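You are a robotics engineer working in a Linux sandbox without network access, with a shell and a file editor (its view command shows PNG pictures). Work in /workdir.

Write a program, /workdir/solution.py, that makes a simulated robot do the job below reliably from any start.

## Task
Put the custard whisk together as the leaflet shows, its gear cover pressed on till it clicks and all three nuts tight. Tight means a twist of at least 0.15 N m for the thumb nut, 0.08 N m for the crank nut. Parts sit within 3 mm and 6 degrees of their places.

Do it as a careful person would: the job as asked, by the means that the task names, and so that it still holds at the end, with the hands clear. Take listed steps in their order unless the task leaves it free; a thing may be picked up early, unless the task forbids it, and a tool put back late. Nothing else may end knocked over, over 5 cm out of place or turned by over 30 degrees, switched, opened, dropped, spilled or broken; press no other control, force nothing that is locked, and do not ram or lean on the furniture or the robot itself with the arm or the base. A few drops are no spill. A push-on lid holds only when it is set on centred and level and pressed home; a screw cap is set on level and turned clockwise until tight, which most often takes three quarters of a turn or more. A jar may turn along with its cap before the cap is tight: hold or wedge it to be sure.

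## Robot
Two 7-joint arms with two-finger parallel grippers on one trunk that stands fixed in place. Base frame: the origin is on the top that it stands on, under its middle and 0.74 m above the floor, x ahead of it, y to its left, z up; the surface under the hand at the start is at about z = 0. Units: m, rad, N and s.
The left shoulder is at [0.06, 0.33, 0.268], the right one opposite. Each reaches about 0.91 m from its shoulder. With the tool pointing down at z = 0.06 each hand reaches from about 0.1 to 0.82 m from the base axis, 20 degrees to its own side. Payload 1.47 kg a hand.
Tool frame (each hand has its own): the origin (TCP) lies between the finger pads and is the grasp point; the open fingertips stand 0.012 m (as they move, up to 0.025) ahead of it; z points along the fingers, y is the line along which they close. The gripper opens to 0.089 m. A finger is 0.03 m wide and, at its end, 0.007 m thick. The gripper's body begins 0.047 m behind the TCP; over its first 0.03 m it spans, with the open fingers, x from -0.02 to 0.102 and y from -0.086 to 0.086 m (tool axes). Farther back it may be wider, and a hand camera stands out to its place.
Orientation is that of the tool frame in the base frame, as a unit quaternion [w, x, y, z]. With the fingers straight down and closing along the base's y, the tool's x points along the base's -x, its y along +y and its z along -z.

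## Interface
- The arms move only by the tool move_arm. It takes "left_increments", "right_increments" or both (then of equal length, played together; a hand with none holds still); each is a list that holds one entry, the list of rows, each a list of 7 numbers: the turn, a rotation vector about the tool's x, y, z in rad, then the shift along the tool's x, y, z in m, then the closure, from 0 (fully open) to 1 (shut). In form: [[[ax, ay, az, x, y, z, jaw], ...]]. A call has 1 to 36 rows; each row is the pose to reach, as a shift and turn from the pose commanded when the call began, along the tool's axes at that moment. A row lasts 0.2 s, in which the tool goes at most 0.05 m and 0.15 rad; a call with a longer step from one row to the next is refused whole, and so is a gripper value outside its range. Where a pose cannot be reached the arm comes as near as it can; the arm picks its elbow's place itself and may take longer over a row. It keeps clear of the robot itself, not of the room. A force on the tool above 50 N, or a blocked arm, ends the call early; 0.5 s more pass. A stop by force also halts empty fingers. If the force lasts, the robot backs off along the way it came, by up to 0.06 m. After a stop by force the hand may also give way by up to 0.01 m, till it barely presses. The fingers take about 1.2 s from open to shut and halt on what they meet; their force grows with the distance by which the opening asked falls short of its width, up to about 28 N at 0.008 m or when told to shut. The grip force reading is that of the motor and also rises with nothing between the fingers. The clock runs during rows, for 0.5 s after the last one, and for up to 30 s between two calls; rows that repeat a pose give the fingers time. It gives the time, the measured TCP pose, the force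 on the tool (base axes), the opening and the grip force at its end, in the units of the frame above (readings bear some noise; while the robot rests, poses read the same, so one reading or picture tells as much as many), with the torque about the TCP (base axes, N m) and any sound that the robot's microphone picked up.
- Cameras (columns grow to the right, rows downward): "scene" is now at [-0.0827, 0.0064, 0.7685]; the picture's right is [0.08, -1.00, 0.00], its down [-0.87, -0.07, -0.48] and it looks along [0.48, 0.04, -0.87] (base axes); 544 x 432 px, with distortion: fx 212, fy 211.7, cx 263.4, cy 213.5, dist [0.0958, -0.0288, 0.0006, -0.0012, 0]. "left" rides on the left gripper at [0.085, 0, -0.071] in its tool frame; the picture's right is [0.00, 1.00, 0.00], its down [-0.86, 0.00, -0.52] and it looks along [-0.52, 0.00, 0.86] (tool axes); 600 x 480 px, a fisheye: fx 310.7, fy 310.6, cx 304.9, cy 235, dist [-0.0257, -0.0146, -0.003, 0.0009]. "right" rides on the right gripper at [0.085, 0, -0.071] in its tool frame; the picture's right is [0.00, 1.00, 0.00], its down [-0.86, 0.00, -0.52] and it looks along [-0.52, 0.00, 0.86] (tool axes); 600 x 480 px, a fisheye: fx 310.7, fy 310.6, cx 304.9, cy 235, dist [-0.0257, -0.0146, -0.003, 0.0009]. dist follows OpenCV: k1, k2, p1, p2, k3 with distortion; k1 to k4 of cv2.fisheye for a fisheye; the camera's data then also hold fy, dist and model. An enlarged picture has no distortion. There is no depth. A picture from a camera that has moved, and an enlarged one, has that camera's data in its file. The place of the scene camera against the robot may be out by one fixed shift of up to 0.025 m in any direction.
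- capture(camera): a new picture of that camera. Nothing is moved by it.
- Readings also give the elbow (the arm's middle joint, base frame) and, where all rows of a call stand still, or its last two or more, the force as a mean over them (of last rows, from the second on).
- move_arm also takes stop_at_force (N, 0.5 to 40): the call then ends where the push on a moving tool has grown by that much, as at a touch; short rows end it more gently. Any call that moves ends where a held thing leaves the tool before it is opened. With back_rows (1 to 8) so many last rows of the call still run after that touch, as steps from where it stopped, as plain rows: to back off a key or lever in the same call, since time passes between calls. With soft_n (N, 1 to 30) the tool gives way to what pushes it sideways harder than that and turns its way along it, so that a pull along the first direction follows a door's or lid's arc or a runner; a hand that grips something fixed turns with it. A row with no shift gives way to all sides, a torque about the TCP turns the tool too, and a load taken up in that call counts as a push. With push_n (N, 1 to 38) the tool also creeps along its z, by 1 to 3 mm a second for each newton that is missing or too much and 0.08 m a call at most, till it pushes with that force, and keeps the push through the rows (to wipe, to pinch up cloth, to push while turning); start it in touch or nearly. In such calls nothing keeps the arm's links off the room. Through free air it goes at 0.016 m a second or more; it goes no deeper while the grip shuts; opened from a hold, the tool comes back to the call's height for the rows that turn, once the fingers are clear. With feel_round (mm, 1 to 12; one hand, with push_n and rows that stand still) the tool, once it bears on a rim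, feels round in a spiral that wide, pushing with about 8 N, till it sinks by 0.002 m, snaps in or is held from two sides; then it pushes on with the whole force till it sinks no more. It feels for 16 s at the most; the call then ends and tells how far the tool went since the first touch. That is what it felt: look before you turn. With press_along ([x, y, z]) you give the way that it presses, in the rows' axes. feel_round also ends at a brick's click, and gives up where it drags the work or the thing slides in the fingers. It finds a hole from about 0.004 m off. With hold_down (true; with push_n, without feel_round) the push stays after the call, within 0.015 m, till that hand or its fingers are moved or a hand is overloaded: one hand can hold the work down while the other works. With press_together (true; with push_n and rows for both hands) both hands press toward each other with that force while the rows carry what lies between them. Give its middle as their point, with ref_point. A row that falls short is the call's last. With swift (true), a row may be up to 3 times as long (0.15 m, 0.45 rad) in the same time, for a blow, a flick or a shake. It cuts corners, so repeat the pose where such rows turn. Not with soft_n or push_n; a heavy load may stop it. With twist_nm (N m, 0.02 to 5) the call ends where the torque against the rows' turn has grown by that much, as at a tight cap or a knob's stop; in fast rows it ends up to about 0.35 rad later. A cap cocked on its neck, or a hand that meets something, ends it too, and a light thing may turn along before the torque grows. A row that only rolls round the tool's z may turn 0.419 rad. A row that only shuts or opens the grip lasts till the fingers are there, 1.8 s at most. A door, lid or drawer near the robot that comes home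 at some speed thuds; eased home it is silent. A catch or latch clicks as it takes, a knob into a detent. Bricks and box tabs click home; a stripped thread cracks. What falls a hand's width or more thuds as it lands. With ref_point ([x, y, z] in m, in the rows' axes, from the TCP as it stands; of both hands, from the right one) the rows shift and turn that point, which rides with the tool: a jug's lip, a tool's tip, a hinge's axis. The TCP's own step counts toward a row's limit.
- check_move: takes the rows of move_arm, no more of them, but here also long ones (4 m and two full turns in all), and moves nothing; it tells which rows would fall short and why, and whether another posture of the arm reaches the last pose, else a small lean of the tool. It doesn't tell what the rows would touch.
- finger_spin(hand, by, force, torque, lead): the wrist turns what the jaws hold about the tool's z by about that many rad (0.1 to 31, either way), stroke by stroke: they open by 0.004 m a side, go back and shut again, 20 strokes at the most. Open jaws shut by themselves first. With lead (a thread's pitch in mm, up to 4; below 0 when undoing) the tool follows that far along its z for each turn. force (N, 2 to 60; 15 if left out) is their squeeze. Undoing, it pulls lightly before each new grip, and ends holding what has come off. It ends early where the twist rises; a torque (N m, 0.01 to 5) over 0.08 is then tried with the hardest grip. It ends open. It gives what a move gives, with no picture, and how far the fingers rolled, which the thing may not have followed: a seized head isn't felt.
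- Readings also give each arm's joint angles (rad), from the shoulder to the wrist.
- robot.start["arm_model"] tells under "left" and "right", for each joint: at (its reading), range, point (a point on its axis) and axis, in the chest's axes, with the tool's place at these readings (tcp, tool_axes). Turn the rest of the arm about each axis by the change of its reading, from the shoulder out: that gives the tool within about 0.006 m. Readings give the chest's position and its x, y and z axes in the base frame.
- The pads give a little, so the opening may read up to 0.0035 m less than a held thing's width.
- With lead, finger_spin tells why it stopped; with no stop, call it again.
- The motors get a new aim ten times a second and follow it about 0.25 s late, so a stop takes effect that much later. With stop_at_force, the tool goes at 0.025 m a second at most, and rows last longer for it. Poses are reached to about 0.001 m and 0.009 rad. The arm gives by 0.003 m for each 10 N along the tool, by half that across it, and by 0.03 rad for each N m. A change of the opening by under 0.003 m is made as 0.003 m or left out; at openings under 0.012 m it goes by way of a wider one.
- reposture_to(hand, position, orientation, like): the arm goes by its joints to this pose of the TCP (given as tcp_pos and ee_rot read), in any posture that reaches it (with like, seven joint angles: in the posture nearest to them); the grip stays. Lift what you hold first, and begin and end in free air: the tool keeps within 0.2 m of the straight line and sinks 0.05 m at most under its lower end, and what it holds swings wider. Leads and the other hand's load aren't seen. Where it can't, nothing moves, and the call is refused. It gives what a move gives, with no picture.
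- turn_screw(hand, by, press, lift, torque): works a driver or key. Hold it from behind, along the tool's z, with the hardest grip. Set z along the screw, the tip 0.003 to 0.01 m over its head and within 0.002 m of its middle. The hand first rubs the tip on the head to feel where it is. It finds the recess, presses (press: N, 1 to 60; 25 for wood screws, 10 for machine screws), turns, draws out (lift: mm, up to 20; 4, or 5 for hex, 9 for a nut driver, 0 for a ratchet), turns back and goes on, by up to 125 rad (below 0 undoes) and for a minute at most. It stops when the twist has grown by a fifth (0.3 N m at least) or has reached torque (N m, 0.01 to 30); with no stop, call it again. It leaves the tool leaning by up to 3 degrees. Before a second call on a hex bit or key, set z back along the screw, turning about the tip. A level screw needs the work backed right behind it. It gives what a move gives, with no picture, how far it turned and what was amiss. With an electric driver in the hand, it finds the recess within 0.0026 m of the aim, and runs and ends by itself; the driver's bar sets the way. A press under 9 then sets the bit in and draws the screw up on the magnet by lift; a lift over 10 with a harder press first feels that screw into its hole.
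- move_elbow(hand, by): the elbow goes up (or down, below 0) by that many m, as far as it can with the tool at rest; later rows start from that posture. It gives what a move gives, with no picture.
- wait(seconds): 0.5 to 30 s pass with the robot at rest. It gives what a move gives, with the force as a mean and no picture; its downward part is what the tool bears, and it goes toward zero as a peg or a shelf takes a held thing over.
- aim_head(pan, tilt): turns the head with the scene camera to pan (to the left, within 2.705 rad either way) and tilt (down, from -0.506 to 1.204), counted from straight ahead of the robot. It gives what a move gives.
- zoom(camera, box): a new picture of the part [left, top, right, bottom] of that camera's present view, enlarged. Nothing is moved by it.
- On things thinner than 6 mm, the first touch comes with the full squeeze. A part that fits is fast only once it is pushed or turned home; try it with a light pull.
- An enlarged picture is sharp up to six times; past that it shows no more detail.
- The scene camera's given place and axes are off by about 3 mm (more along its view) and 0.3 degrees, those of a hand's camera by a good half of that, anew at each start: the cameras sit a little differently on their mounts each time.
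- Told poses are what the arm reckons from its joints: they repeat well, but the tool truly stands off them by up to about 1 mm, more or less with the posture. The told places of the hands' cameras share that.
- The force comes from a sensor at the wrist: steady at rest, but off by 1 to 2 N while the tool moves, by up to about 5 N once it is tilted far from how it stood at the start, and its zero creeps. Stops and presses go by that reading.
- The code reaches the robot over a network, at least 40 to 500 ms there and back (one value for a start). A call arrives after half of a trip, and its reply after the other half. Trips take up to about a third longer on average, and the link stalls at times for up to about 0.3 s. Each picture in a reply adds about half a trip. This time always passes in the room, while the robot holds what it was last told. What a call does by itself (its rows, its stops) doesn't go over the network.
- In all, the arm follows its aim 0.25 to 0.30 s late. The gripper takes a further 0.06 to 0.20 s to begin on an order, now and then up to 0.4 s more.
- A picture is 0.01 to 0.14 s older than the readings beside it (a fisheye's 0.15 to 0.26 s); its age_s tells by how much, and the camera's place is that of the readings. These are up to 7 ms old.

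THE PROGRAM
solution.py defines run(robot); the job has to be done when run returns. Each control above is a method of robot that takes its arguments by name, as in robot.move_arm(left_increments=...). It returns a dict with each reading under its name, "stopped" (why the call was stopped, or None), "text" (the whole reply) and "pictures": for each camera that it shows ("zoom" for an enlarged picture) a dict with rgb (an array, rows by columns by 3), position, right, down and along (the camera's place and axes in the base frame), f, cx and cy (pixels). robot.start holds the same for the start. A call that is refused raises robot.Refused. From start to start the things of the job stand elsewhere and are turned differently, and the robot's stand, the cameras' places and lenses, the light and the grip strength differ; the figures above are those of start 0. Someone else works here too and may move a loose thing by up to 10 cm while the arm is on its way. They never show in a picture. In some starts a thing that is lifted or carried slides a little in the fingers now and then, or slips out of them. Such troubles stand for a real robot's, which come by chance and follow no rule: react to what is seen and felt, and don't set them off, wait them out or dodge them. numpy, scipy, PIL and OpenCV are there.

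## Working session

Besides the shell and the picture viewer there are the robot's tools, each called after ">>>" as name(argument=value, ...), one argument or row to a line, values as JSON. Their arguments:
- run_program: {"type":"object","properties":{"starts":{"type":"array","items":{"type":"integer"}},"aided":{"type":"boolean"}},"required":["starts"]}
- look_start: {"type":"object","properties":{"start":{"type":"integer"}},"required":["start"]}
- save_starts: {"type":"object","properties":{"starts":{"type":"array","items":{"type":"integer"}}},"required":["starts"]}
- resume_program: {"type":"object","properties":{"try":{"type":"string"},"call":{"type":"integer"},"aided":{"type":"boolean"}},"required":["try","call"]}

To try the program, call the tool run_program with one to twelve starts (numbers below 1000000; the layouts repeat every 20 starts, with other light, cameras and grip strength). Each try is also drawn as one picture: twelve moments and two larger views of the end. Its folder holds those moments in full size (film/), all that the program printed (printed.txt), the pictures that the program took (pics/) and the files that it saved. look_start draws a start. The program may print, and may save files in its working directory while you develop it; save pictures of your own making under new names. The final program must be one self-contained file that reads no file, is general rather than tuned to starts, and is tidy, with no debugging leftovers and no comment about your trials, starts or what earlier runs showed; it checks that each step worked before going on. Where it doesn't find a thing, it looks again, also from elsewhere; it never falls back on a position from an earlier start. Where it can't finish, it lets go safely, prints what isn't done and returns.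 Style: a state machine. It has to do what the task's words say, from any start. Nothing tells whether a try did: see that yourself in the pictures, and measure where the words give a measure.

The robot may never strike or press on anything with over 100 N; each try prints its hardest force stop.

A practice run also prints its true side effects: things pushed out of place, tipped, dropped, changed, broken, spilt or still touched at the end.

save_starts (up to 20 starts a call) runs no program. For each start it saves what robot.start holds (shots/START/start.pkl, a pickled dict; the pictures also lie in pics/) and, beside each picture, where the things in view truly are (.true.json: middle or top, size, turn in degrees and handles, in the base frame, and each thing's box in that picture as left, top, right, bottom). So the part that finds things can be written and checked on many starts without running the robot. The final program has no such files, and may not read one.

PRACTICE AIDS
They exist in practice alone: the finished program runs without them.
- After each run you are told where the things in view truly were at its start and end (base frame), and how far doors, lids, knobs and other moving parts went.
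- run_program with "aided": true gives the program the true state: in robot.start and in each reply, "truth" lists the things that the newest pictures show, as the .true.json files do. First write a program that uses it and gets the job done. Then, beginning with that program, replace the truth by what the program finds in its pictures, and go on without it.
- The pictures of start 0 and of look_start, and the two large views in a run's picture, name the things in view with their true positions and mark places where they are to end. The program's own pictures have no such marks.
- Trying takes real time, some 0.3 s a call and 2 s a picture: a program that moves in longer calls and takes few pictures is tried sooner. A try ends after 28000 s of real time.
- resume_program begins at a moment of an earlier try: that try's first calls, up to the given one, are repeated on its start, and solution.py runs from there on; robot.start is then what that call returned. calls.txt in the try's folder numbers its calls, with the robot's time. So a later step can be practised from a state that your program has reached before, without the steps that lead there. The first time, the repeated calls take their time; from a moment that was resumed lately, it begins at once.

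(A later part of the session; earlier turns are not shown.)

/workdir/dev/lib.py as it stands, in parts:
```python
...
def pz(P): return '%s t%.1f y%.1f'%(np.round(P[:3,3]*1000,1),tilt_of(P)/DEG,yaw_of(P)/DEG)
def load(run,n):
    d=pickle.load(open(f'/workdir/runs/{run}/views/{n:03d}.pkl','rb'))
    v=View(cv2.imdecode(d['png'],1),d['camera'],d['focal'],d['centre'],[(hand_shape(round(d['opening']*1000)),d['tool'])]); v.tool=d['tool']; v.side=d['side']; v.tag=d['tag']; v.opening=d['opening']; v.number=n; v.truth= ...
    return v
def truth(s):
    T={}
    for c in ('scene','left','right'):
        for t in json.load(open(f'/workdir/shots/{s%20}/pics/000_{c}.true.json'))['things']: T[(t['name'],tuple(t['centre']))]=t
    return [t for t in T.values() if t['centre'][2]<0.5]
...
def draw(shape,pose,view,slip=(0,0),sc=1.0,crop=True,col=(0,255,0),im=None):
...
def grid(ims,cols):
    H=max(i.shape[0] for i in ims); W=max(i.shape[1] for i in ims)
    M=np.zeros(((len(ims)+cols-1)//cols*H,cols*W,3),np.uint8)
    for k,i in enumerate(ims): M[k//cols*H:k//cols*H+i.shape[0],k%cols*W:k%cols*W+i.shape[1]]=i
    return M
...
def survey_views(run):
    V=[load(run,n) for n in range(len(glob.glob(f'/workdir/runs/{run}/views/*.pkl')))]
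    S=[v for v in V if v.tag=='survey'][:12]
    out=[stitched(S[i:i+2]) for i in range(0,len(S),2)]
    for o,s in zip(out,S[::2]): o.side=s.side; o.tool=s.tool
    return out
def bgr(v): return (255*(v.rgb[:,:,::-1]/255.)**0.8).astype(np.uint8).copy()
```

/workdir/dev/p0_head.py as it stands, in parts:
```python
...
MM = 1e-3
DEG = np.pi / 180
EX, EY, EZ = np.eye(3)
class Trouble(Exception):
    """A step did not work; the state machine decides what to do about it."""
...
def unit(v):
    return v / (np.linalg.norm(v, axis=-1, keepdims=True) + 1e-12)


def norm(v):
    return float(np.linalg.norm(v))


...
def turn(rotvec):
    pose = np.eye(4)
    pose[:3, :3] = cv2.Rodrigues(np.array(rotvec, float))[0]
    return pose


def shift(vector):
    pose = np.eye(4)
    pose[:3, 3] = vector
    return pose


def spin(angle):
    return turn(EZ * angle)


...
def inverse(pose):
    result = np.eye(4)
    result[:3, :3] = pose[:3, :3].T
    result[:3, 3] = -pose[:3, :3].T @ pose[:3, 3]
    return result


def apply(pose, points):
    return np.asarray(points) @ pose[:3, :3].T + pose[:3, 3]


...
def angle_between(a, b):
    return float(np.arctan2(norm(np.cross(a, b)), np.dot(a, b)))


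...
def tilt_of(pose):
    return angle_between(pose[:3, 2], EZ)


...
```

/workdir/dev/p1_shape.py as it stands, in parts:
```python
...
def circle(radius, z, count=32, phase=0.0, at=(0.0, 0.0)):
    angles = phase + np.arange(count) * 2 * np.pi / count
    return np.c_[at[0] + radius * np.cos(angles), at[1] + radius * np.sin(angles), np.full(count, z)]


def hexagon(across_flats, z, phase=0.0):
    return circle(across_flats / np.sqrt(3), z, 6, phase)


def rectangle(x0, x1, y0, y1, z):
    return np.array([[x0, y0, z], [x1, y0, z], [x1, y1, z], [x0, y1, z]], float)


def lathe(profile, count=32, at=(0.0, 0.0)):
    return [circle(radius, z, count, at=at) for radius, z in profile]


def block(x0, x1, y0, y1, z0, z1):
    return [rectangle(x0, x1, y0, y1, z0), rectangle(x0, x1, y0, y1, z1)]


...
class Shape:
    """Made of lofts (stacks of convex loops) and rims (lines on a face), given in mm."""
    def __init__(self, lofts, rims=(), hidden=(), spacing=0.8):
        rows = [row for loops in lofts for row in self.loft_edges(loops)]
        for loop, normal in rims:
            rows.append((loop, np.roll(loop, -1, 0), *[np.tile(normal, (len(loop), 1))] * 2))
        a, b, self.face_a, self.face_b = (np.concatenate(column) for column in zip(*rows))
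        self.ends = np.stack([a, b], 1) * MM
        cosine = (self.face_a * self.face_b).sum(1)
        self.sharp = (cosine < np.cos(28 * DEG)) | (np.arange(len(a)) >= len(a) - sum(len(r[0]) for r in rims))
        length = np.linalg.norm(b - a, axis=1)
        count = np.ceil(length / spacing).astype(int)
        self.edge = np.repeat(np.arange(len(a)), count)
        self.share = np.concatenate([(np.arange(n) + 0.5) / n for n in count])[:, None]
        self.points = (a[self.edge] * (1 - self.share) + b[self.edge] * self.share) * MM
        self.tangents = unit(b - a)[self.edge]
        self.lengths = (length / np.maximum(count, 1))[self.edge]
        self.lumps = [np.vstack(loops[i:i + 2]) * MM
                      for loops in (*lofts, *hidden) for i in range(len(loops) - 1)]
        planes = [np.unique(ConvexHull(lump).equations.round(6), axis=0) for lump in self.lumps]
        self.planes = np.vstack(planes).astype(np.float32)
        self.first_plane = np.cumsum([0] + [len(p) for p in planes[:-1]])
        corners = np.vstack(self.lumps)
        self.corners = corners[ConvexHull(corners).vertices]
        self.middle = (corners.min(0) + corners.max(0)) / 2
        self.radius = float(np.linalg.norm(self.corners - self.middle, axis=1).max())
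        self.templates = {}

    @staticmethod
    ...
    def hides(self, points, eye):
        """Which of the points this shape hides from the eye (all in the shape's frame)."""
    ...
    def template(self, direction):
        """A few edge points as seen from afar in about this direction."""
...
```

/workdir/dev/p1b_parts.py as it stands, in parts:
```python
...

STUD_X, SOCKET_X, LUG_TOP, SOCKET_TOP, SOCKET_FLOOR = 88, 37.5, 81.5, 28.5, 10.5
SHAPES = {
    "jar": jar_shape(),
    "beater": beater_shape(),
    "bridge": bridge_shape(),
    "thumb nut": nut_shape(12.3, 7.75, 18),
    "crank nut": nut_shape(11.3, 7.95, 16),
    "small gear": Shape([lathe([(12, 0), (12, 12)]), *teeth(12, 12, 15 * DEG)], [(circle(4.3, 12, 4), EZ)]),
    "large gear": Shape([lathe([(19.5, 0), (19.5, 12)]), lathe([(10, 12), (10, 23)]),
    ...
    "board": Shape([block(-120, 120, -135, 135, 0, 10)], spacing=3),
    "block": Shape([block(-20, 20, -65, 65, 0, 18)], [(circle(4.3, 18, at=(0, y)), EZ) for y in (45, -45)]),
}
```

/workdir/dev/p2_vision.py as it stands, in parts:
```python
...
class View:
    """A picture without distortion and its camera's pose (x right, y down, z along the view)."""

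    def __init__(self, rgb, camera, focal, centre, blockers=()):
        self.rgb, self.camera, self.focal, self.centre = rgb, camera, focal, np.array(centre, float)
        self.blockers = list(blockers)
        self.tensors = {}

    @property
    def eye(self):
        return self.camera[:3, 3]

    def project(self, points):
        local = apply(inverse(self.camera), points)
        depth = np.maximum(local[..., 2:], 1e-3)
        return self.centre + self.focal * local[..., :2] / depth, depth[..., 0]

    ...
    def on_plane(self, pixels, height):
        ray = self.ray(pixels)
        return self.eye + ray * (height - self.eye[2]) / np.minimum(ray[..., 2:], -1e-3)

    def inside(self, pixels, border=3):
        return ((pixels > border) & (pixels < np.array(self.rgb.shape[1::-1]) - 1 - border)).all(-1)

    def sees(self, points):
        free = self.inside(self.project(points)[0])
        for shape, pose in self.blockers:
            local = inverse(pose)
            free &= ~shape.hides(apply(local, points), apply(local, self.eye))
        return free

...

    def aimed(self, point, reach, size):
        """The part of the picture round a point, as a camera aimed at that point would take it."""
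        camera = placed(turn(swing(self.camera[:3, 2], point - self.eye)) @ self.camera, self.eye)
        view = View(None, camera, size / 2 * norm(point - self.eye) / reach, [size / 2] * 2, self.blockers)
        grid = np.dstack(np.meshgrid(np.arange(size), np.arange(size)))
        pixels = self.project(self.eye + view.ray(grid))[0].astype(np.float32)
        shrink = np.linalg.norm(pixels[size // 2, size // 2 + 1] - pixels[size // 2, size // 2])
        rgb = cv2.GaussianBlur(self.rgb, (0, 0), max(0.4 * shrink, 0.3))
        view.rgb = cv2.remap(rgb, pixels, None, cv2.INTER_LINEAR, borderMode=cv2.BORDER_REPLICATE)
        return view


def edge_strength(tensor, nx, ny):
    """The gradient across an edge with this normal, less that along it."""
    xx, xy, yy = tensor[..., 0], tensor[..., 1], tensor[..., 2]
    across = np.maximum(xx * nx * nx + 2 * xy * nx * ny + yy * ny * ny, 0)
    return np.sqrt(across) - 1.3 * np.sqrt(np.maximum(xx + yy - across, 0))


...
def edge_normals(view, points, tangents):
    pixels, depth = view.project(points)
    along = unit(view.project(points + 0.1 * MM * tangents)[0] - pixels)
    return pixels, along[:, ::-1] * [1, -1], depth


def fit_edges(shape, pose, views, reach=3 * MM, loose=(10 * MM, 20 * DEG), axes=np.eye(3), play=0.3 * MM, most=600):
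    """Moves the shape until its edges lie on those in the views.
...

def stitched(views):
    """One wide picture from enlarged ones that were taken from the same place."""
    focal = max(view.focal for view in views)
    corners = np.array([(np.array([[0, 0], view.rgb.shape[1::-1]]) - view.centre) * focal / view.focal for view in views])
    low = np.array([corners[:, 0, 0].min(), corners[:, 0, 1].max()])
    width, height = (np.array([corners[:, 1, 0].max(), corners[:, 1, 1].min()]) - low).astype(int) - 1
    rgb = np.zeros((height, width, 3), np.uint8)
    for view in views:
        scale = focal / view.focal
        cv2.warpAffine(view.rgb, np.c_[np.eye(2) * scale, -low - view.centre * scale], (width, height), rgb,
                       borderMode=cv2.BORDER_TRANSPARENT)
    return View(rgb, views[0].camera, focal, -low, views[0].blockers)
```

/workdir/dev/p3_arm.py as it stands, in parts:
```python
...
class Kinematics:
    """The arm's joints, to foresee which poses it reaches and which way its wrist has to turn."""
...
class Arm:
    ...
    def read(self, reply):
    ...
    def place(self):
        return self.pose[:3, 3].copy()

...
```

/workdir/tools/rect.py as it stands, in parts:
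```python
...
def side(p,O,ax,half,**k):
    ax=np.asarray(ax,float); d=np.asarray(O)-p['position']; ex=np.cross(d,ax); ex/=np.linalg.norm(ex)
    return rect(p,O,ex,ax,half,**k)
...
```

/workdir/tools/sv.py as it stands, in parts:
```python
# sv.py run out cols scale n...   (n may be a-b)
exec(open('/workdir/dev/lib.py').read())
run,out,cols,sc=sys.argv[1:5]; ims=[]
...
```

View /workdir/v/a.png

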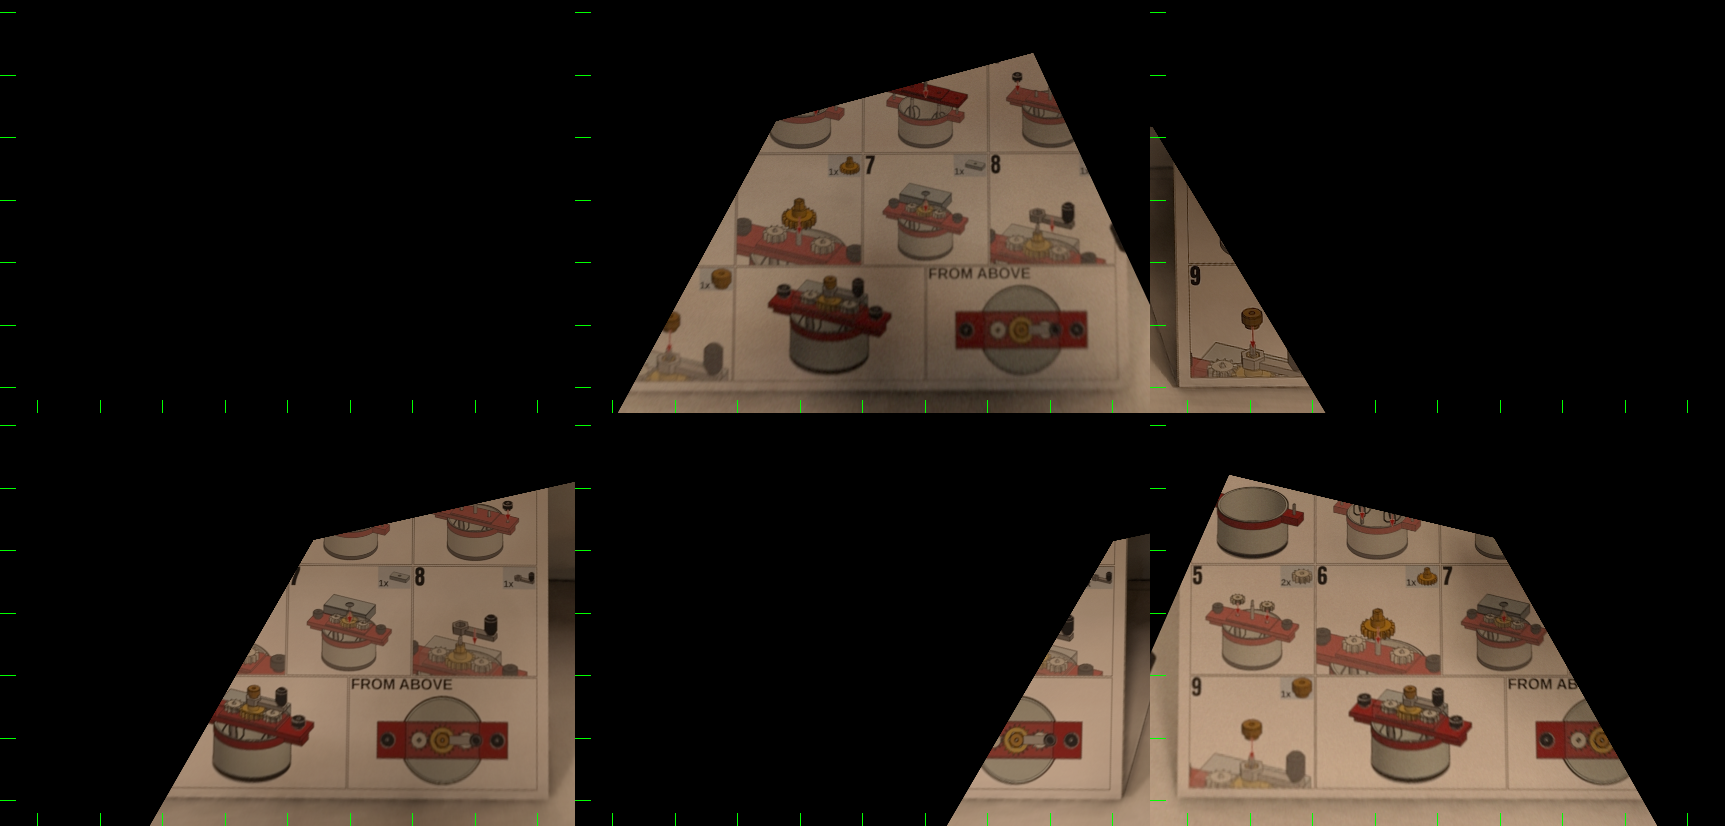

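View /workdir/v/b.png

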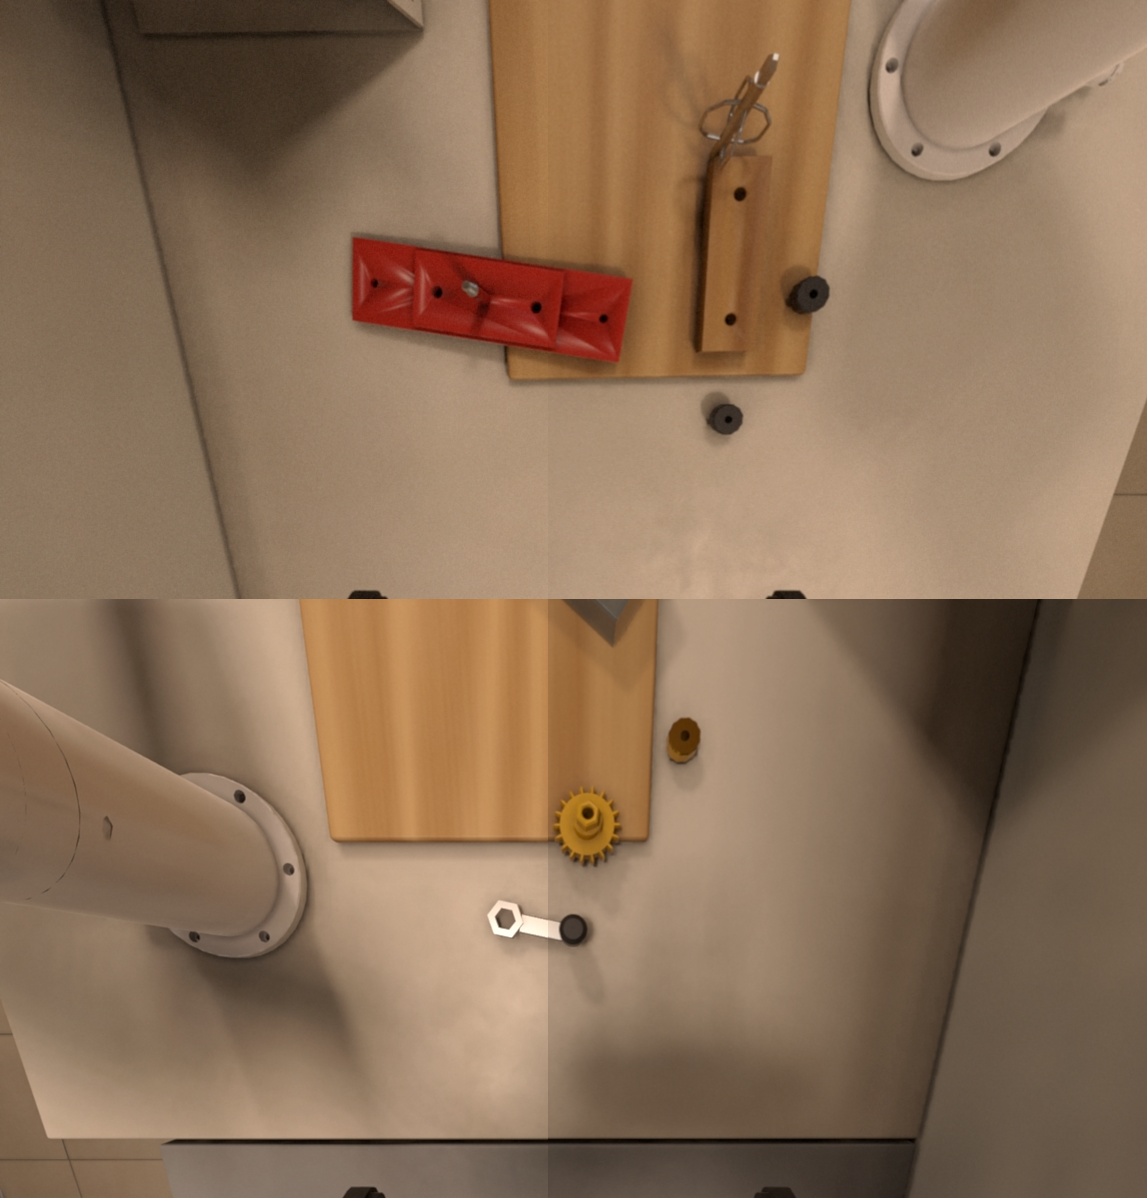

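```bash
cd /workdir && python3 - <<'E'
s=open('dev/p1b_parts.py').read()
s=s.replace('''STUD_X, SOCKET_X''','''def leaflet_shape():
    """A sheet that leans back on a prop; its origin is the middle of its lower edge."""
    def on_sheet(*points):
        return np.array([[up * np.cos(62 * DEG), across, up * np.sin(62 * DEG)] for across, up in points])

    lines = [on_sheet((-202, up), (202, up)) for up in (8, 98, 188)]
    lines += [on_sheet((across, low), (across, 278))
              for across, low in ((-202, 8), (-101, 98), (0, 98), (101, 8), (202, 8))]
    lines += [on_sheet((-50.5, 8), (-50.5, 98))]
    body = [rectangle(1, 193, -210, 210, 0), rectangle(142, 146, -210, 210, 265)]
    return Shape([body], [(line, np.array([-0.883, 0, 0.469])) for line in lines], spacing=3)


STUD_X, SOCKET_X''',1) if False else s.replace('''STUD_X, SOCKET_X, LUG_TOP''','''def leaflet_shape():
    """A sheet that leans back on a prop; its origin is the middle of its lower edge."""
    def on_sheet(*points):
        return np.array([[up * np.cos(62 * DEG), across, up * np.sin(62 * DEG)] for across, up in points])

    lines = [on_sheet((-202, up), (202, up)) for up in (8, 98, 188)]
    lines += [on_sheet((across, low), (across, high)) for across, low, high in
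              ((-202, 8, 278), (-101, 98, 278), (-50.5, 8, 98), (0, 98, 278), (101, 8, 278), (202, 8, 278))]
    body = [rectangle(1, 193, -210, 210, 0), rectangle(142, 146, -210, 210, 265)]
    return Shape([body], [(line, np.array([-0.883, 0, 0.469])) for line in lines], spacing=3)


STUD_X, SOCKET_X, LUG_TOP''')
s=s.replace('''    "block": Shape''','''    "leaflet": leaflet_shape(),
    "wall": Shape([block(0, 50, -900, 900, 0, 600)], spacing=1000),
    "arm base": Shape([lathe([(65, 0), (65, 12)], 16), lathe([(52, 12), (52, 200)], 16),
                       lathe([(62, 200), (62, 300)], 16)], spacing=8),
    "mast": Shape([lathe([(45, 0), (45, 70)], 16), block(-110, 50, -40, 40, 70, 150),
                   lathe([(30, 150), (30, 300)], 12, (-50, 0))], spacing=8),
    "block": Shape''')
s+='''def rests(azimuths, *bases, period=360):
    """Orientations: each base one, turned round the vertical in so many steps."""
    return [spin(k * period * DEG / azimuths) @ base for base in bases for k in range(azimuths)]


def leaning(tilts, rolls=(0,), step=20):
    """Orientations of a round part whose axis leans by these angles, to any side."""
    return [pose for tilt in tilts for pose in rests(max(1, round(360 * np.sin(tilt * DEG) / step)),
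                                                     *[turn(EY * tilt * DEG) @ spin(roll * DEG) for roll in rolls])]


@dataclass
class Kind:
    """What there is to know of a loose part to find it."""
    count: int
    tint: str
    spread: float
    slack: float
    rests: list
    key: Shape = None
    pitch: float = 0.0


NUT_RESTS = leaning((0, 20, 40, 62, 90, 115, 140, 160, 180))
ON_EDGE = turn(EX * np.pi / 2)
KINDS = {
    "bridge": Kind(1, "red", 40 * MM, 45 * MM, rests(72, np.eye(4), ON_EDGE, ON_EDGE.T, ON_EDGE @ ON_EDGE, period=180)),
    "large gear": Kind(1, "yellow", 12 * MM, 10 * MM, leaning((0, 14, 28, 45, 90, 120, 180), (0, 6.7, 13.3), 16),
                       Shape([[hexagon(14, 23), hexagon(14, 33.5), hexagon(11.8, 35)]]), 20 * DEG),
    "cover": Kind(1, "blue", 22 * MM, 30 * MM, rests(45, np.eye(4), ON_EDGE, ON_EDGE.T, ON_EDGE @ ON_EDGE, period=180)),
    "crank": Kind(1, "dark", 7 * MM, 40 * MM, rests(45, np.eye(4), ON_EDGE, ON_EDGE.T, turn(EY * 153 * DEG))),
    "crank nut": Kind(1, "yellow", 7 * MM, 9 * MM, NUT_RESTS),
    "thumb nut": Kind(2, "dark", 7 * MM, 9 * MM, NUT_RESTS),
    "small gear": Kind(2, "busy", 9 * MM, 12 * MM, leaning((0, 15, 30, 45, 90), (0, 7.5, 15, 22.5), 16),
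                       Shape([], [(circle(4.3, 12, 4), EZ)], [lathe([(12, 0), (12, 12)])]), 30 * DEG),
    "beater": Kind(2, "busy", 12 * MM, 25 * MM, leaning((0,), (0, 22, 45, 67)) + leaning((70, 92, 114), (0, 45), 6)),
}


'''
open('dev/p1b_parts.py','w').write(s)

s=open('dev/p2_vision.py').read()
s=s.replace('''    def __init__(self, rgb, camera, focal, centre, blockers=()):
        self.rgb, self.camera, self.focal, self.centre = rgb, camera, focal, np.array(centre, float)
        self.blockers = list(blockers)
        self.tensors = {}
''','''    def __init__(self, rgb, camera, focal, centre, blockers=(), white=None):
        self.rgb, self.camera, self.focal, self.centre = rgb, camera, focal, np.array(centre, float)
        self.blockers, self.white = list(blockers), white
        self.maps = {}

    def behind(self, blockers):
        """The same picture, with more shapes that may stand in the way."""
        view = View(self.rgb, self.camera, self.focal, self.centre, self.blockers + blockers, self.white)
        view.maps = self.maps
        return view
''').replace('self.tensors','self.maps')
s=s.replace('''            local = inverse(pose)
            free &= ~shape.hides(apply(local, points), apply(local, self.eye))
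''','''            middle = apply(pose, shape.middle) - self.eye
            near = free & (np.linalg.norm(np.cross(unit(points - self.eye), middle), axis=1) < shape.radius)
            if near.any():
                local = inverse(pose)
                free[near] = ~shape.hides(apply(local, points[near]), apply(local, self.eye))
''')
s=s.replace('''[size / 2] * 2, self.blockers)''','''[size / 2] * 2, self.blockers, self.white)''')
s=s.replace('''    def aimed(self''','''    def silhouette(self, shapes):
        mask = np.zeros(self.rgb.shape[:2], np.uint8)
        for shape, pose in shapes:
            for lump in shape.lumps if len(shape.lumps) < 11 else [shape.corners]:
                pixels = np.clip(self.project(apply(pose, lump))[0], -2e4, 2e4)
                cv2.fillConvexPoly(mask, cv2.convexHull(pixels.astype(np.int32)), 1)
        return mask

    def chroma(self):
        """Each pixel's red and blue against its green, and its green, as logarithms."""
        red, green, blue = cv2.split(np.log(cv2.GaussianBlur(self.rgb.astype(np.float32), (0, 0), 1.2) + 4))
        return red - green, blue - green, green

    def tint(self, name):
        """From 0 to 1, where the picture has this colour; busy is where edges run in all directions."""
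        if name not in self.maps:
            warm, cool, light = self.chroma()
            warm, cool = warm - self.white[0], cool - self.white[1]
            per_mm = MM * self.focal / self.eye[2]
            small = cv2.resize(light, None, fx=0.25 / per_mm, fy=0.25 / per_mm, interpolation=cv2.INTER_AREA)
            light -= cv2.resize(cv2.morphologyEx(small, cv2.MORPH_CLOSE, np.ones((11, 11))), light.shape[::-1])
            red = warm > 0.7
            yellow = ~red & (cool < np.clip(-0.2 - 1.6 * warm, -0.68, -0.3))
            dark = (light < -0.7) & (cool > -0.2) & (warm < 0.2)
            tensor = self.tensor(1.1)
            tensor = tensor / (tensor[..., :1] + tensor[..., 2:] + 0.02 ** 2)
            xx, xy, yy = cv2.split(cv2.GaussianBlur(tensor, (0, 0), min(3 * per_mm, 8)))
            tints = {"red": red, "yellow": yellow, "dark": dark, "blue": ~dark & (cool - warm > 0.08),
                     "wood": ~red & ~yellow & (warm > 0.1) & (cool < -0.2),
                     "busy": np.clip(4 * (xx + yy - np.hypot(xx - yy, 2 * xy)), 0, 1)}
            self.maps.update({key: tint.astype(np.float32) for key, tint in tints.items()})
        return self.maps[name]

    def aimed(self''')
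s=s[:s.index('def stitched')]+'''def stitched(left, right):
    """One wide picture from two enlarged ones that were taken from the same place."""
    spans = [(np.array([[0, 0], view.rgb.shape[1::-1]]) - view.centre) * left.focal / view.focal for view in (left, right)]
    low = np.array([spans[0][0, 0], max(span[0, 1] for span in spans)])
    size = (np.array([spans[1][1, 0], min(span[1, 1] for span in spans)]) - low - 1).astype(int)
    halves = []
    for view in (left, right):
        scale = left.focal / view.focal
        halves.append(cv2.warpAffine(view.rgb, np.c_[np.eye(2) * scale, -low - view.centre * scale], tuple(size)))
    first, last = int(spans[1][0, 0] - low[0]) + 3, int(spans[0][1, 0] - low[0]) - 3
    gain = np.sqrt(halves[1][:, first:last].mean((0, 1)) / halves[0][:, first:last].mean((0, 1)))
    share = np.clip((np.arange(size[0]) - first) / (last - first), 0, 1)[None, :, None]
    rgb = np.clip(halves[0] * gain * (1 - share) + halves[1] / gain * share, 0, 255).astype(np.uint8)
    return View(rgb, left.camera, left.focal, -low, left.blockers, left.white)


def table_colour(views):
    """The bare table's chroma: that of the bluer half of what the views show of the work area."""
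    samples = []
    for view in views:
        pixels = view.project(GRID[::3, ::3].reshape(-1, 3))[0]
        columns, rows = pixels[view.inside(pixels)].astype(int).T
        samples.append(np.c_[tuple(plane[rows, columns] for plane in view.chroma()[:2])])
    samples = np.vstack(samples)
    return np.median(samples[samples[:, 1] > np.percentile(samples[:, 1], 45)], axis=0)


'''
open('dev/p2_vision.py','w').write(s)
s=open('dev/lib.py').read()
s=s.replace("stitched(S[i:i+2])","stitched(*S[i:i+2])").replace("    return out\ndef bgr","    for side in ('left','right'):\n        w=table_colour([o for o in out if o.side==side])\n        for o in out:\n            if o.side==side: o.white=w\n    return out\ndef bgr")
open('dev/lib.py','w').write(s)
E
cat > dev/p4_table.py <<'E'
# ---------------------------------------------------------------------------------------------
# What is known of the table, and finding things on it
# ---------------------------------------------------------------------------------------------

CELL = 3 * MM
GRID = np.dstack([*np.meshgrid(np.arange(-0.06, 0.75, CELL), np.arange(-0.66, 0.72, CELL), indexing="ij"), np.zeros((270, 460))])
LEVEL = ((30 * MM, 30 * MM, 0.7 * MM), (0.2 * DEG, 0.2 * DEG, 10 * DEG))


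@dataclass(eq=False)
class Thing:
    kind: str
    pose: np.ndarray
    fitted: bool = False

    @property
    def shape(self):
        return SHAPES[self.kind]

    @property
    def middle(self):
        return apply(self.pose, self.shape.middle)

    @property
    def corners(self):
        return apply(self.pose, self.shape.corners)


def mosaic(views, tint, height, hiders=()):
    """A tint over the grid at some height, as the mean of the views, and where any view shows the grid."""
    total, weight = np.zeros((2, *GRID.shape[:2]), np.float32)
    for view in views:
        pixels, depth = view.project(GRID + EZ * height)
        pixels = np.where(depth[..., None] > 0.01, pixels, -9).astype(np.float32)
        free = 1 - cv2.dilate(view.silhouette([*view.blockers, *hiders]), np.ones((9, 9))).astype(np.float32)
        seen = cv2.remap(free, pixels, None, cv2.INTER_NEAREST)
        seen *= (unit(view.eye - GRID)[..., 2] ** 8).astype(np.float32)
        total += seen * cv2.remap(view.tint(tint), pixels, None, cv2.INTER_LINEAR)
        weight += seen
    return total / (weight + 1e-9), weight > 0


def sweep(layers, yaws):
    """Level poses, best first, at which outlines (mm) cover the most of their evidence maps."""
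    reach = int(max(np.abs(outline).max() for _, outlines in layers for outline, _ in outlines) * 1.42 * MM / CELL) + 1
    best, best_yaw = np.full(GRID.shape[:2], -np.inf), np.zeros(GRID.shape[:2])
    for yaw in yaws:
        score = 0
        for evidence, outlines in layers:
            kernel = np.zeros((2 * reach + 1,) * 2, np.float32)
            for outline, weight in outlines:
                cv2.fillConvexPoly(kernel, (apply(spin(yaw), outline)[:, 1::-1] * MM / CELL + reach + 0.5).astype(np.int32), weight)
            score = score + cv2.filter2D(evidence, -1, kernel, borderType=cv2.BORDER_CONSTANT)
        best_yaw[score > best] = yaw
        best = np.maximum(best, score)
    return [shift(GRID[cell]) @ spin(best_yaw[cell]) for cell in peaks(best, 0.12, 0)]


def peaks(score, apart, least):
    size = 2 * int(apart / CELL) + 1
    cells = np.argwhere((score > least) & (score >= cv2.dilate(score, np.ones((size, size)))))
    return sorted(map(tuple, cells), key=lambda cell: -score[cell])


def matches(kind, site, floor, view, slack, keep):
    """The poses near a site, lying on that floor, whose edges best match the view."""
    shape = SHAPES[kind]
    cell = max(shape.radius / 42, 0.6 * MM)
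    span = int(slack / cell)
    size = 2 * (int(1.25 * shape.radius / cell) + span + 2)
    local = view.aimed(site, size / 2 * cell, size)
    tensor = cv2.GaussianBlur(local.tensor(0.7), (0, 0), 0.6)
    strengths = [np.maximum(edge_strength(tensor, np.cos(a), np.sin(a)), 0) for a in np.arange(12) * np.pi / 12]
    clear = [cv2.GaussianBlur(cv2.dilate(s / (s + 0.03), np.ones((3, 3))), (0, 0), 0.8) for s in strengths]
    windows = np.lib.stride_tricks.sliding_window_view(np.float32(clear), (2 * span + 1,) * 2, (1, 2))
    found = []
    for rest in KINDS[kind].rests:
        height = floor - apply(rest, shape.corners - shape.middle)[:, 2].min()
        middle = local.on_plane(local.centre, height)
        points, tangents, weights = shape.template(unit(view.eye - middle) @ rest[:3, :3])
        pixels, normals, _ = edge_normals(local, middle + apply(rest, points), apply(rest, tangents))
        columns, rows = np.clip(np.rint(pixels).astype(int) - span, 0, size - 2 * span - 1).T
        bins = np.rint(np.arctan2(normals[:, 1], normals[:, 0]) * 12 / np.pi).astype(int) % 12
        score = np.tensordot(np.float32(weights), windows[bins, rows, columns], 1)
        row, column = np.unravel_index(score.argmax(), score.shape)
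        middle = local.on_plane(local.centre + [column - span, row - span], height)
        found.append((score.max(), shift(middle) @ rest @ shift(-shape.middle)))
    chosen = []
    for _, pose in sorted(found, key=lambda item: -item[0]):
        if all(angle_between(pose[:3, 2], other[:3, 2]) > 25 * DEG
               or norm(apply(pose, shape.middle) - apply(other, shape.middle)) > 6 * MM for other in chosen):
            chosen.append(pose)
        if len(chosen) == keep:
            break
    return chosen


def tint_share(kind, pose, view):
    """How well the colours inside a part's outline suit it, from 0 to 1."""
    shape = SHAPES[kind]
    pixels = view.project(apply(pose, shape.core))[0]
    columns, rows = pixels[view.sees(apply(pose, shape.core))].astype(int).T
    if len(rows) == 0:
        return 0.0
    if KINDS[kind].tint == "busy":
        strange = ("red", "yellow", "dark") + ("wood",) * (kind == "small gear")
        return 1 - float(np.max([view.tint(name)[rows, columns] for name in strange], axis=0).mean())
    return float(view.tint(KINDS[kind].tint)[rows, columns].mean())


class Table:
    def __init__(self, arms):
        self.things = [Thing("arm base", shift(arm.kinematics.shoulder * [1, 1, 0])) for arm in arms]
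        self.things.append(Thing("mast", np.eye(4)))

    def all(self, *kinds):
        return [thing for thing in self.things if thing.kind in kinds]

    def loose(self, kind):
        return [thing for thing in self.all(kind) if not thing.fitted]

    def hiders(self, *but):
        return [(thing.shape, thing.pose) for thing in self.things
                if thing not in but and thing.kind not in ("board", "block", "wall")]

    def floor(self, point):
        """The height of the table or board under a point."""
        boards = [board for board in self.all("board", "block") if (np.abs(
            apply(inverse(board.pose), point) - board.shape.middle) < board.shape.corners.max(0))[:2].all()]
        return max([board.corners[:, 2].max() for board in boards], default=0.0)

    def find_fixtures(self, views):
        self.things = self.all("arm base", "mast")
        self.find_leaflet(views)
        self.find_jar(views)
        self.find_boards(views)

    def add_level(self, kind, poses, views, reach, least):
        views = [view.behind(self.hiders()) for view in views]
        fits = [fit_edges(SHAPES[kind], pose, facing(views, SHAPES[kind], pose, 3), reach, LEVEL, play=MM) for pose in poses]
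        fit = max(fits, key=lambda fit: fit.score, default=None)
        if fit is None or fit.score < least:
            raise Trouble(f"the {kind} is not to be seen")
        self.things.append(Thing(kind, fit.pose))
        note(kind, fit)
        return self.things[-1]

    def find_leaflet(self, views):
        layers = []
        for height in (20, 45, 70, 110, 150):
            busy, seen = mosaic(views, "busy", height * MM, self.hiders())
            x = height / np.tan(62 * DEG)
            outlines = [(rectangle(x - 8, x + 8, -250, 250, 0), -1), (rectangle(x - 8, x + 8, -205, 205, 0), 1)]
            if height == 20:
                outlines.append((rectangle(-25, -5, -205, 205, 0), -1))
            layers.append((np.minimum(busy, 0.3) - 0.04 * seen, outlines))
        poses = sweep(layers, np.arange(-12, 13, 3) * DEG)[:1]
        leaflet = self.add_level("leaflet", [pose @ shift([x, y, 0]) for pose in poses for x in (-0.01, 0.01)
                                             for y in (-0.02, 0, 0.02)], views, 15 * MM, 0.1)
        self.things.append(Thing("wall", shift(EX * (leaflet.pose[0, 3] + 0.2))))

    def find_jar(self, views):
        red, _ = mosaic(views, "red", LUG_TOP * MM, self.hiders())
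        outlines = [(circle(112, 0), -0.3), (rectangle(-102, 102, -14, 14, 0), 1), (circle(71, 0), 1), (circle(60, 0), -0.5)]
        return self.add_level("jar", sweep([(red, outlines)], np.arange(0, 180, 5) * DEG)[:2], views, 8 * MM, 0.15)

    def find_boards(self, views):
        wood, seen = mosaic(views, "wood", 10 * MM, self.hiders())
        outlines = [(rectangle(-135, 135, -150, 150, 0), -1), (rectangle(-120, 120, -135, 135, 0), 1)]
        poses = sweep([(wood - 0.3 * seen, outlines)], np.arange(-90, 90, 3) * DEG)
        boards = [self.add_level("board", poses[k:k + 1], views, 8 * MM, 0.1) for k in (0, 1)]
        self.add_level("block", [board.pose @ spin(yaw) @ shift([-0.05, 0.06, 0.01]) for board in boards
                                 for yaw in (0, np.pi)], views, 3 * MM, 0.05)

    def measure(self, kind, pose, views, reach, *but):
        """A loose part's fit in the views, scored by its edges and its colour."""
        shape = SHAPES[kind]
        views = facing([view.behind(self.hiders(*but)) for view in views], shape, pose, 2)
        fit = fit_edges(shape, pose, views, reach, (6 * MM, 15 * DEG), play=0.5 * MM, most=400)
        fit.scores = [score * min(1.0, 0.3 + 1.2 * tint_share(kind, fit.pose, view))
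                      for score, view in zip(fit.scores, views)]
        return fit

    def identify(self, kind, site, views, *but, slack=None, keep=2):
        """The best fit of a part of this kind near a site, however it lies."""
        view = facing([view.behind(self.hiders(*but)) for view in views], SHAPES[kind], shift(site - SHAPES[kind].middle), 1)[0]
        poses = matches(kind, site, min(self.floor(site), 10 * MM), view, slack or KINDS[kind].slack, keep)
        reach = 2.5 * MM + SHAPES[kind].radius / 20
        return max((self.measure(kind, pose, views, reach, *but) for pose in poses), key=lambda fit: fit.score)

    def find(self, kind, views):
        """Looks for the missing parts of a kind, and adds those that it finds."""
        traits = KINDS[kind]
        missing = traits.count - len(self.all(kind))
        height = 25 * MM if kind in ("beater", "crank", "cover") else 18 * MM
        evidence, _ = mosaic(views, traits.tint, height, self.hiders())
        evidence[GRID[..., 0] > self.all("wall")[0].pose[0, 3]] = 0
        evidence = cv2.GaussianBlur(evidence, (0, 0), traits.spread / CELL)
        cells = peaks(evidence, 1.5 * traits.spread, 0.04)[:missing + (4 if traits.tint == "busy" else 2)]
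        fits = [self.identify(kind, GRID[cell] + EZ * height, views) for cell in cells]
        for fit in sorted(fits, key=lambda fit: -fit.score):
            thing = Thing(kind, fit.pose)
            note(kind, fit)
            if fit.score > 0.1 and len(self.all(kind)) < traits.count and all(
                    norm(thing.middle - other.middle) > 20 * MM for other in self.all(kind)):
                self.things.append(thing)


def facing(views, shape, pose, count):
    """The views that show a thing best."""
    points = apply(pose, shape.points[::max(1, len(shape.points) // 40)])
    middle = points.mean(0)
    merits = [view.sees(points).mean() ** 2 / norm(middle - view.eye) for view in views]
    order = np.argsort(merits)[::-1][:count]
    return [views[k] for k in order if merits[k] >= 0.25 * merits[order[0]]]


def note(*a):
    pass


E
python3 - <<'E'
s=open('/workdir/dev/p1_shape.py').read()
s=s.replace('''        self.templates = {}
''','''        bulkiest = max(self.lumps, key=lambda lump: ConvexHull(lump).volume)
        self.core = bulkiest.mean(0) + (bulkiest - bulkiest.mean(0)) * np.resize([0.5, 0.8, 0.7], len(bulkiest))[:, None]
        self.templates = {}
''')
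open('/workdir/dev/p1_shape.py','w').write(s)
E
cat > tools/tfind.py <<'E'
exec(open('/workdir/dev/lib.py').read())
cv2.setNumThreads(1)
class FA:
    def __init__(s,st,side): s.kinematics=Kinematics(st,side)
verbose='-v' in sys.argv
NOTES=[]
def note(kind,fit): NOTES.append((kind,fit))
ims=[]
for run in [a for a in sys.argv[1:] if a[0]!='-']:
    s=int(run.split('start')[1]); st=pickle.load(open(f'/workdir/shots/{s%20}/start.pkl','rb')); T=truth(s); NOTES.clear()
    t0=time.time(); V=survey_views(run); tb=Table([FA(st,'left'),FA(st,'right')]); tb.find_fixtures(V); t1=time.time()
    for k in KINDS: tb.find(k,V)
    print(run,'fixtures %.1f parts %.1f'%(t1-t0,time.time()-t1))
    out=[]
    for kind,f in NOTES:
        th=Thing(kind,f.pose); chosen=any(t.pose is f.pose for t in tb.things)
        c=[t for t in T if t['name'].endswith(kind)]
        m=th.middle; t=min(c,key=lambda t:norm(m-t['centre'])) if c else None
        e=norm(m-t['centre'])*1000 if t else 0; dt=tilt_of(f.pose)/DEG-t['tilt'] if t else 0
        if verbose and (chosen or f.score>0.1): print('  ','*' if chosen else ' ',kind,np.round(f.scores,2),np.round(m*1000),'err %.1f dtilt %.0f'%(e,dt))
        if chosen: out.append('%s %.2f%s'%(kind,f.score,'' if (e<4 or kind=='board' and e<11) and abs(dt)<6 else ' !!!e%.0f t%.0f'%(e,dt)))
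        elif f.score>0.15: out.append('(%.2f%s)'%(f.score,'=' if e<8 else ''))
    print('  ','; '.join(out),[k for k in KINDS if len(tb.all(k))<KINDS[k].count] or '')
    if '-i' in sys.argv:
        for v in V:
            im=bgr(v)
            for th in tb.things: draw(th.shape,th.pose,v.behind(tb.hiders(th)),crop=False,im=im)
            ims.append(cv2.resize(im,None,fx=0.8,fy=0.8,interpolation=cv2.INTER_AREA))
        cv2.imwrite('/workdir/v/a.png',grid(ims,2))
        M=[]
        for tint in ('red','yellow','dark','blue','wood','busy'):
            e,seen=mosaic(V,tint,0.02,[(t.shape,t.pose) for t in tb.all('leaflet','jar','arm base','mast')]); M.append(np.dstack([e*255,e*255,e*255+60*~seen]).astype(np.uint8)[::-1,::-1])
        cv2.imwrite('/workdir/v/b.png',grid(M,3))
E
python3 tools/tfind.py 007_start19 -v -i
```

```text
Traceback (most recent call last):
  File "/workdir/tools/tfind.py", line 11, in <module>
    t0=time.time(); V=survey_views(run); tb=Table([FA(st,'left'),FA(st,'right')]); tb.find_fixtures(V); t1=time.time()
                                                                                   ~~~~~~~~~~~~~~~~^^^
  File "/workdir/dev/p4_table.py", line 134, in find_fixtures
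    self.find_leaflet(views)
    ~~~~~~~~~~~~~~~~~^^^^^^^
  File "/workdir/dev/p4_table.py", line 158, in find_leaflet
    leaflet = self.add_level("leaflet", [pose @ shift([x, y, 0]) for pose in poses for x in (-0.01, 0.01)
  File "/workdir/dev/p4_table.py", line 143, in add_level
    raise Trouble(f"the {kind} is not to be seen")
Trouble: the leaflet is not to be seen
```

```bash
cd /workdir && cat > /tmp/t.py <<'E'
exec(open('/workdir/dev/lib.py').read())
class FA:
    def __init__(s,st,side): s.kinematics=Kinematics(st,side)
st=pickle.load(open(f'/workdir/shots/19/start.pkl','rb')); tb=Table([FA(st,'left'),FA(st,'right')])
V=survey_views('007_start19'); M=[]
for tint in ('red','yellow','dark','blue','wood','busy'):
    e,seen=mosaic(V,tint,0.02,tb.hiders()); M.append(np.dstack([e*255,e*255,e*255+60*~seen]).astype(np.uint8)[::-1,::-1])
cv2.imwrite('/workdir/v/b.png',cv2.resize(grid(M,3),None,fx=1.3,fy=1.3))
_s=sweep
def sweep(*a):
    r=_s(*a); print([pz(p) for p in r[:3]]); return r
_f=fit_edges
def fit_edges(*a,**k):
    r=_f(*a,**k); print(pz(r.pose),r.scores); return r
tb.find_leaflet(V)
E
python3 /tmp/t.py 2>&1 | head
```

```text
['[249. 282.   0.] t0.0 y3.0', '[-57. 549.   0.] t0.0 y3.0', '[ 267. -300.    0.] t0.0 y12.0']
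[241. 258.   0.] t0.1 y2.3 [0.09359239164172539, 0.08929972023183491, 0.08337504170969555]
[240.3 279.9  -0. ] t0.0 y2.3 [0.0819245881104832, 0.08337881196098439, 0.09244758918729312]
[239.7 292.    0.3] t0.1 y2.2 [0.08024171595064794, 0.08206497556595613, 0.06962215398162024]
[256.4 258.8  -0.2] t0.0 y4.8 [0.0738379675808444, 0.09152222016734123, 0.08561877099523464]
[255.  279.2   0. ] t0.0 y4.5 [0.0911330943015006, 0.08170585406946093, 0.06054956952620161]
[253.9 296.3   0.1] t0.0 y4.3 [0.09160436449577693, 0.08886801815112826, 0.04716856713883753]
Traceback (most recent call last):
  File "/tmp/t.py", line 15, in <module>
    tb.find_leaflet(V)
```

View /workdir/v/b.png

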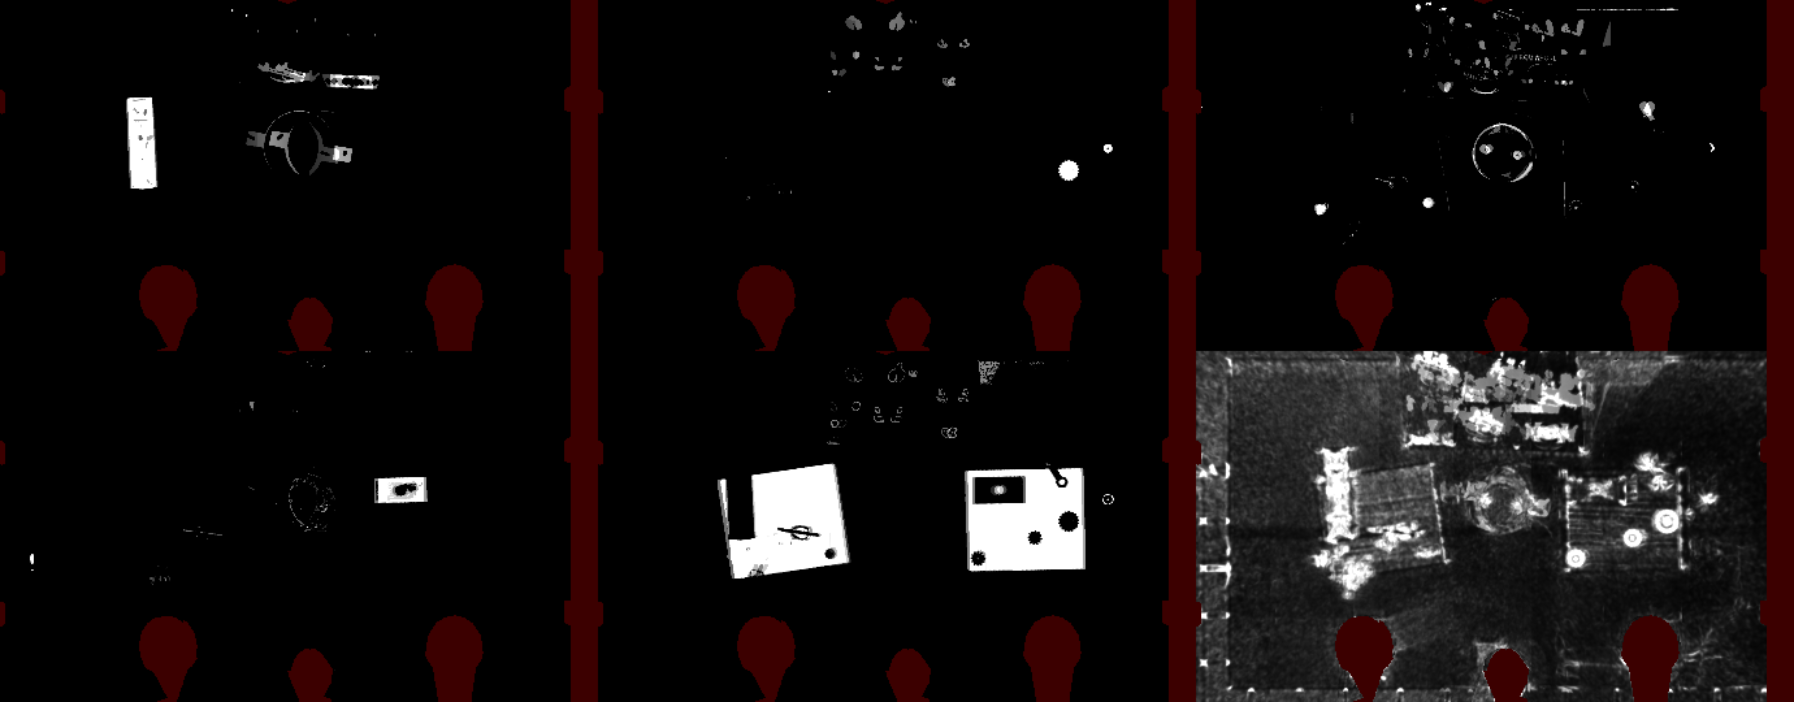

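```bash
cd /workdir && python3 - <<'E'
s=open('dev/p2_vision.py').read()
s=s.replace("tensor[..., 2:] + 0.02 ** 2)","tensor[..., 2:] + 0.045 ** 2)").replace("np.clip(4 * (xx + yy - np.hypot(xx - yy, 2 * xy)), 0, 1)","np.clip(5 * (xx + yy - np.hypot(xx - yy, 2 * xy)) - 0.15, 0, 1)")
open('dev/p2_vision.py','w').write(s)
E
cat > /tmp/t.py <<'E'
exec(open('/workdir/dev/lib.py').read())
class FA:
    def __init__(s,st,side): s.kinematics=Kinematics(st,side)
M=[]
_s=sweep
def sweep(*a):
    r=_s(*a); print([pz(p) for p in r[:2]]); return r
for s in (0,1,4,6,9,12,13,17,19):
  st=pickle.load(open(f'/workdir/shots/{s}/start.pkl','rb')); tb=Table([FA(st,'left'),FA(st,'right')])
  V=survey_views(f'007_start{s}'); print(s,[(np.array(t['centre'])*1000-[96.5,0,0],t['yaw']+90) for t in truth(s) if 'leaflet' in t['name']])
  e,seen=mosaic(V,'busy',0.02,tb.hiders()); M.append(np.dstack([e*255,e*255,e*255+60*~seen]).astype(np.uint8)[::-1,::-1])
  try: tb.find_leaflet(V); print('   ',pz(tb.all('leaflet')[0].pose))
  except Trouble as e: print(e)
cv2.imwrite('/workdir/v/b.png',cv2.resize(grid(M,3),None,fx=1.2,fy=1.2))
E
python3 /tmp/t.py 2>&1 | head -40
```

```text
0 [(array([466.5,  50. , 133. ]), 0.0)]
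['[477.  18.   0.] t0.0 y3.0', '[417. 234.   0.] t0.0 y12.0']
    [468.8  48.   -1.5] t0.3 y0.1
1 [(array([434.5,  97. , 133. ]), 1.0)]
['[444.  96.   0.] t0.0 y3.0', '[186. 408.   0.] t0.0 y-3.0']
    [435.1  94.    0.3] t0.3 y0.8
4 [(array([527.5, 128. , 133. ]), 0.0)]
['[216. 597.   0.] t0.0 y-12.0', '[180. 408.   0.] t0.0 y-9.0']
    [218.  608.6   0.2] t0.1 y-15.1
6 [(array([529.5,  59. , 133. ]), -1.0)]
['[543.  54.   0.] t0.0 y3.0', '[282. 288.   0.] t0.0 y-9.0']
    [532.4  59.9  -1.1] t0.3 y-0.6
9 [(array([515.5,  74. , 133. ]), 2.0)]
['[531.  69.   0.] t0.0 y3.0', '[372. 384.   0.] t0.0 y0.0']
    [519.4  68.8   1.2] t0.2 y1.9
12 [(array([528.5, 185. , 133. ]), -3.0)]
['[540. 189.   0.] t0.0 y3.0', '[228. -45.   0.] t0.0 y12.0']
    [530.2 190.8   0.7] t0.4 y-2.3
13 [(array([427.5,   5. , 133. ]), -3.0)]
['[486. -78.   0.] t0.0 y0.0', '[177. 246.   0.] t0.0 y-3.0']
    [ 468.2 -101.5    0. ] t0.0 y-2.2
17 [(array([470.5,  59. , 133. ]), 1.0)]
['[480.  51.   0.] t0.0 y3.0', '[468. 222.   0.] t0.0 y12.0']
    [471.6  56.3  -1. ] t0.3 y0.5
19 [(array([526.5,  21. , 133. ]), -2.0)]
['[537.  21.   0.] t0.0 y3.0', '[288. 300.   0.] t0.0 y-12.0']
    [527.8  27.5   0.8] t0.0 y-1.9
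```

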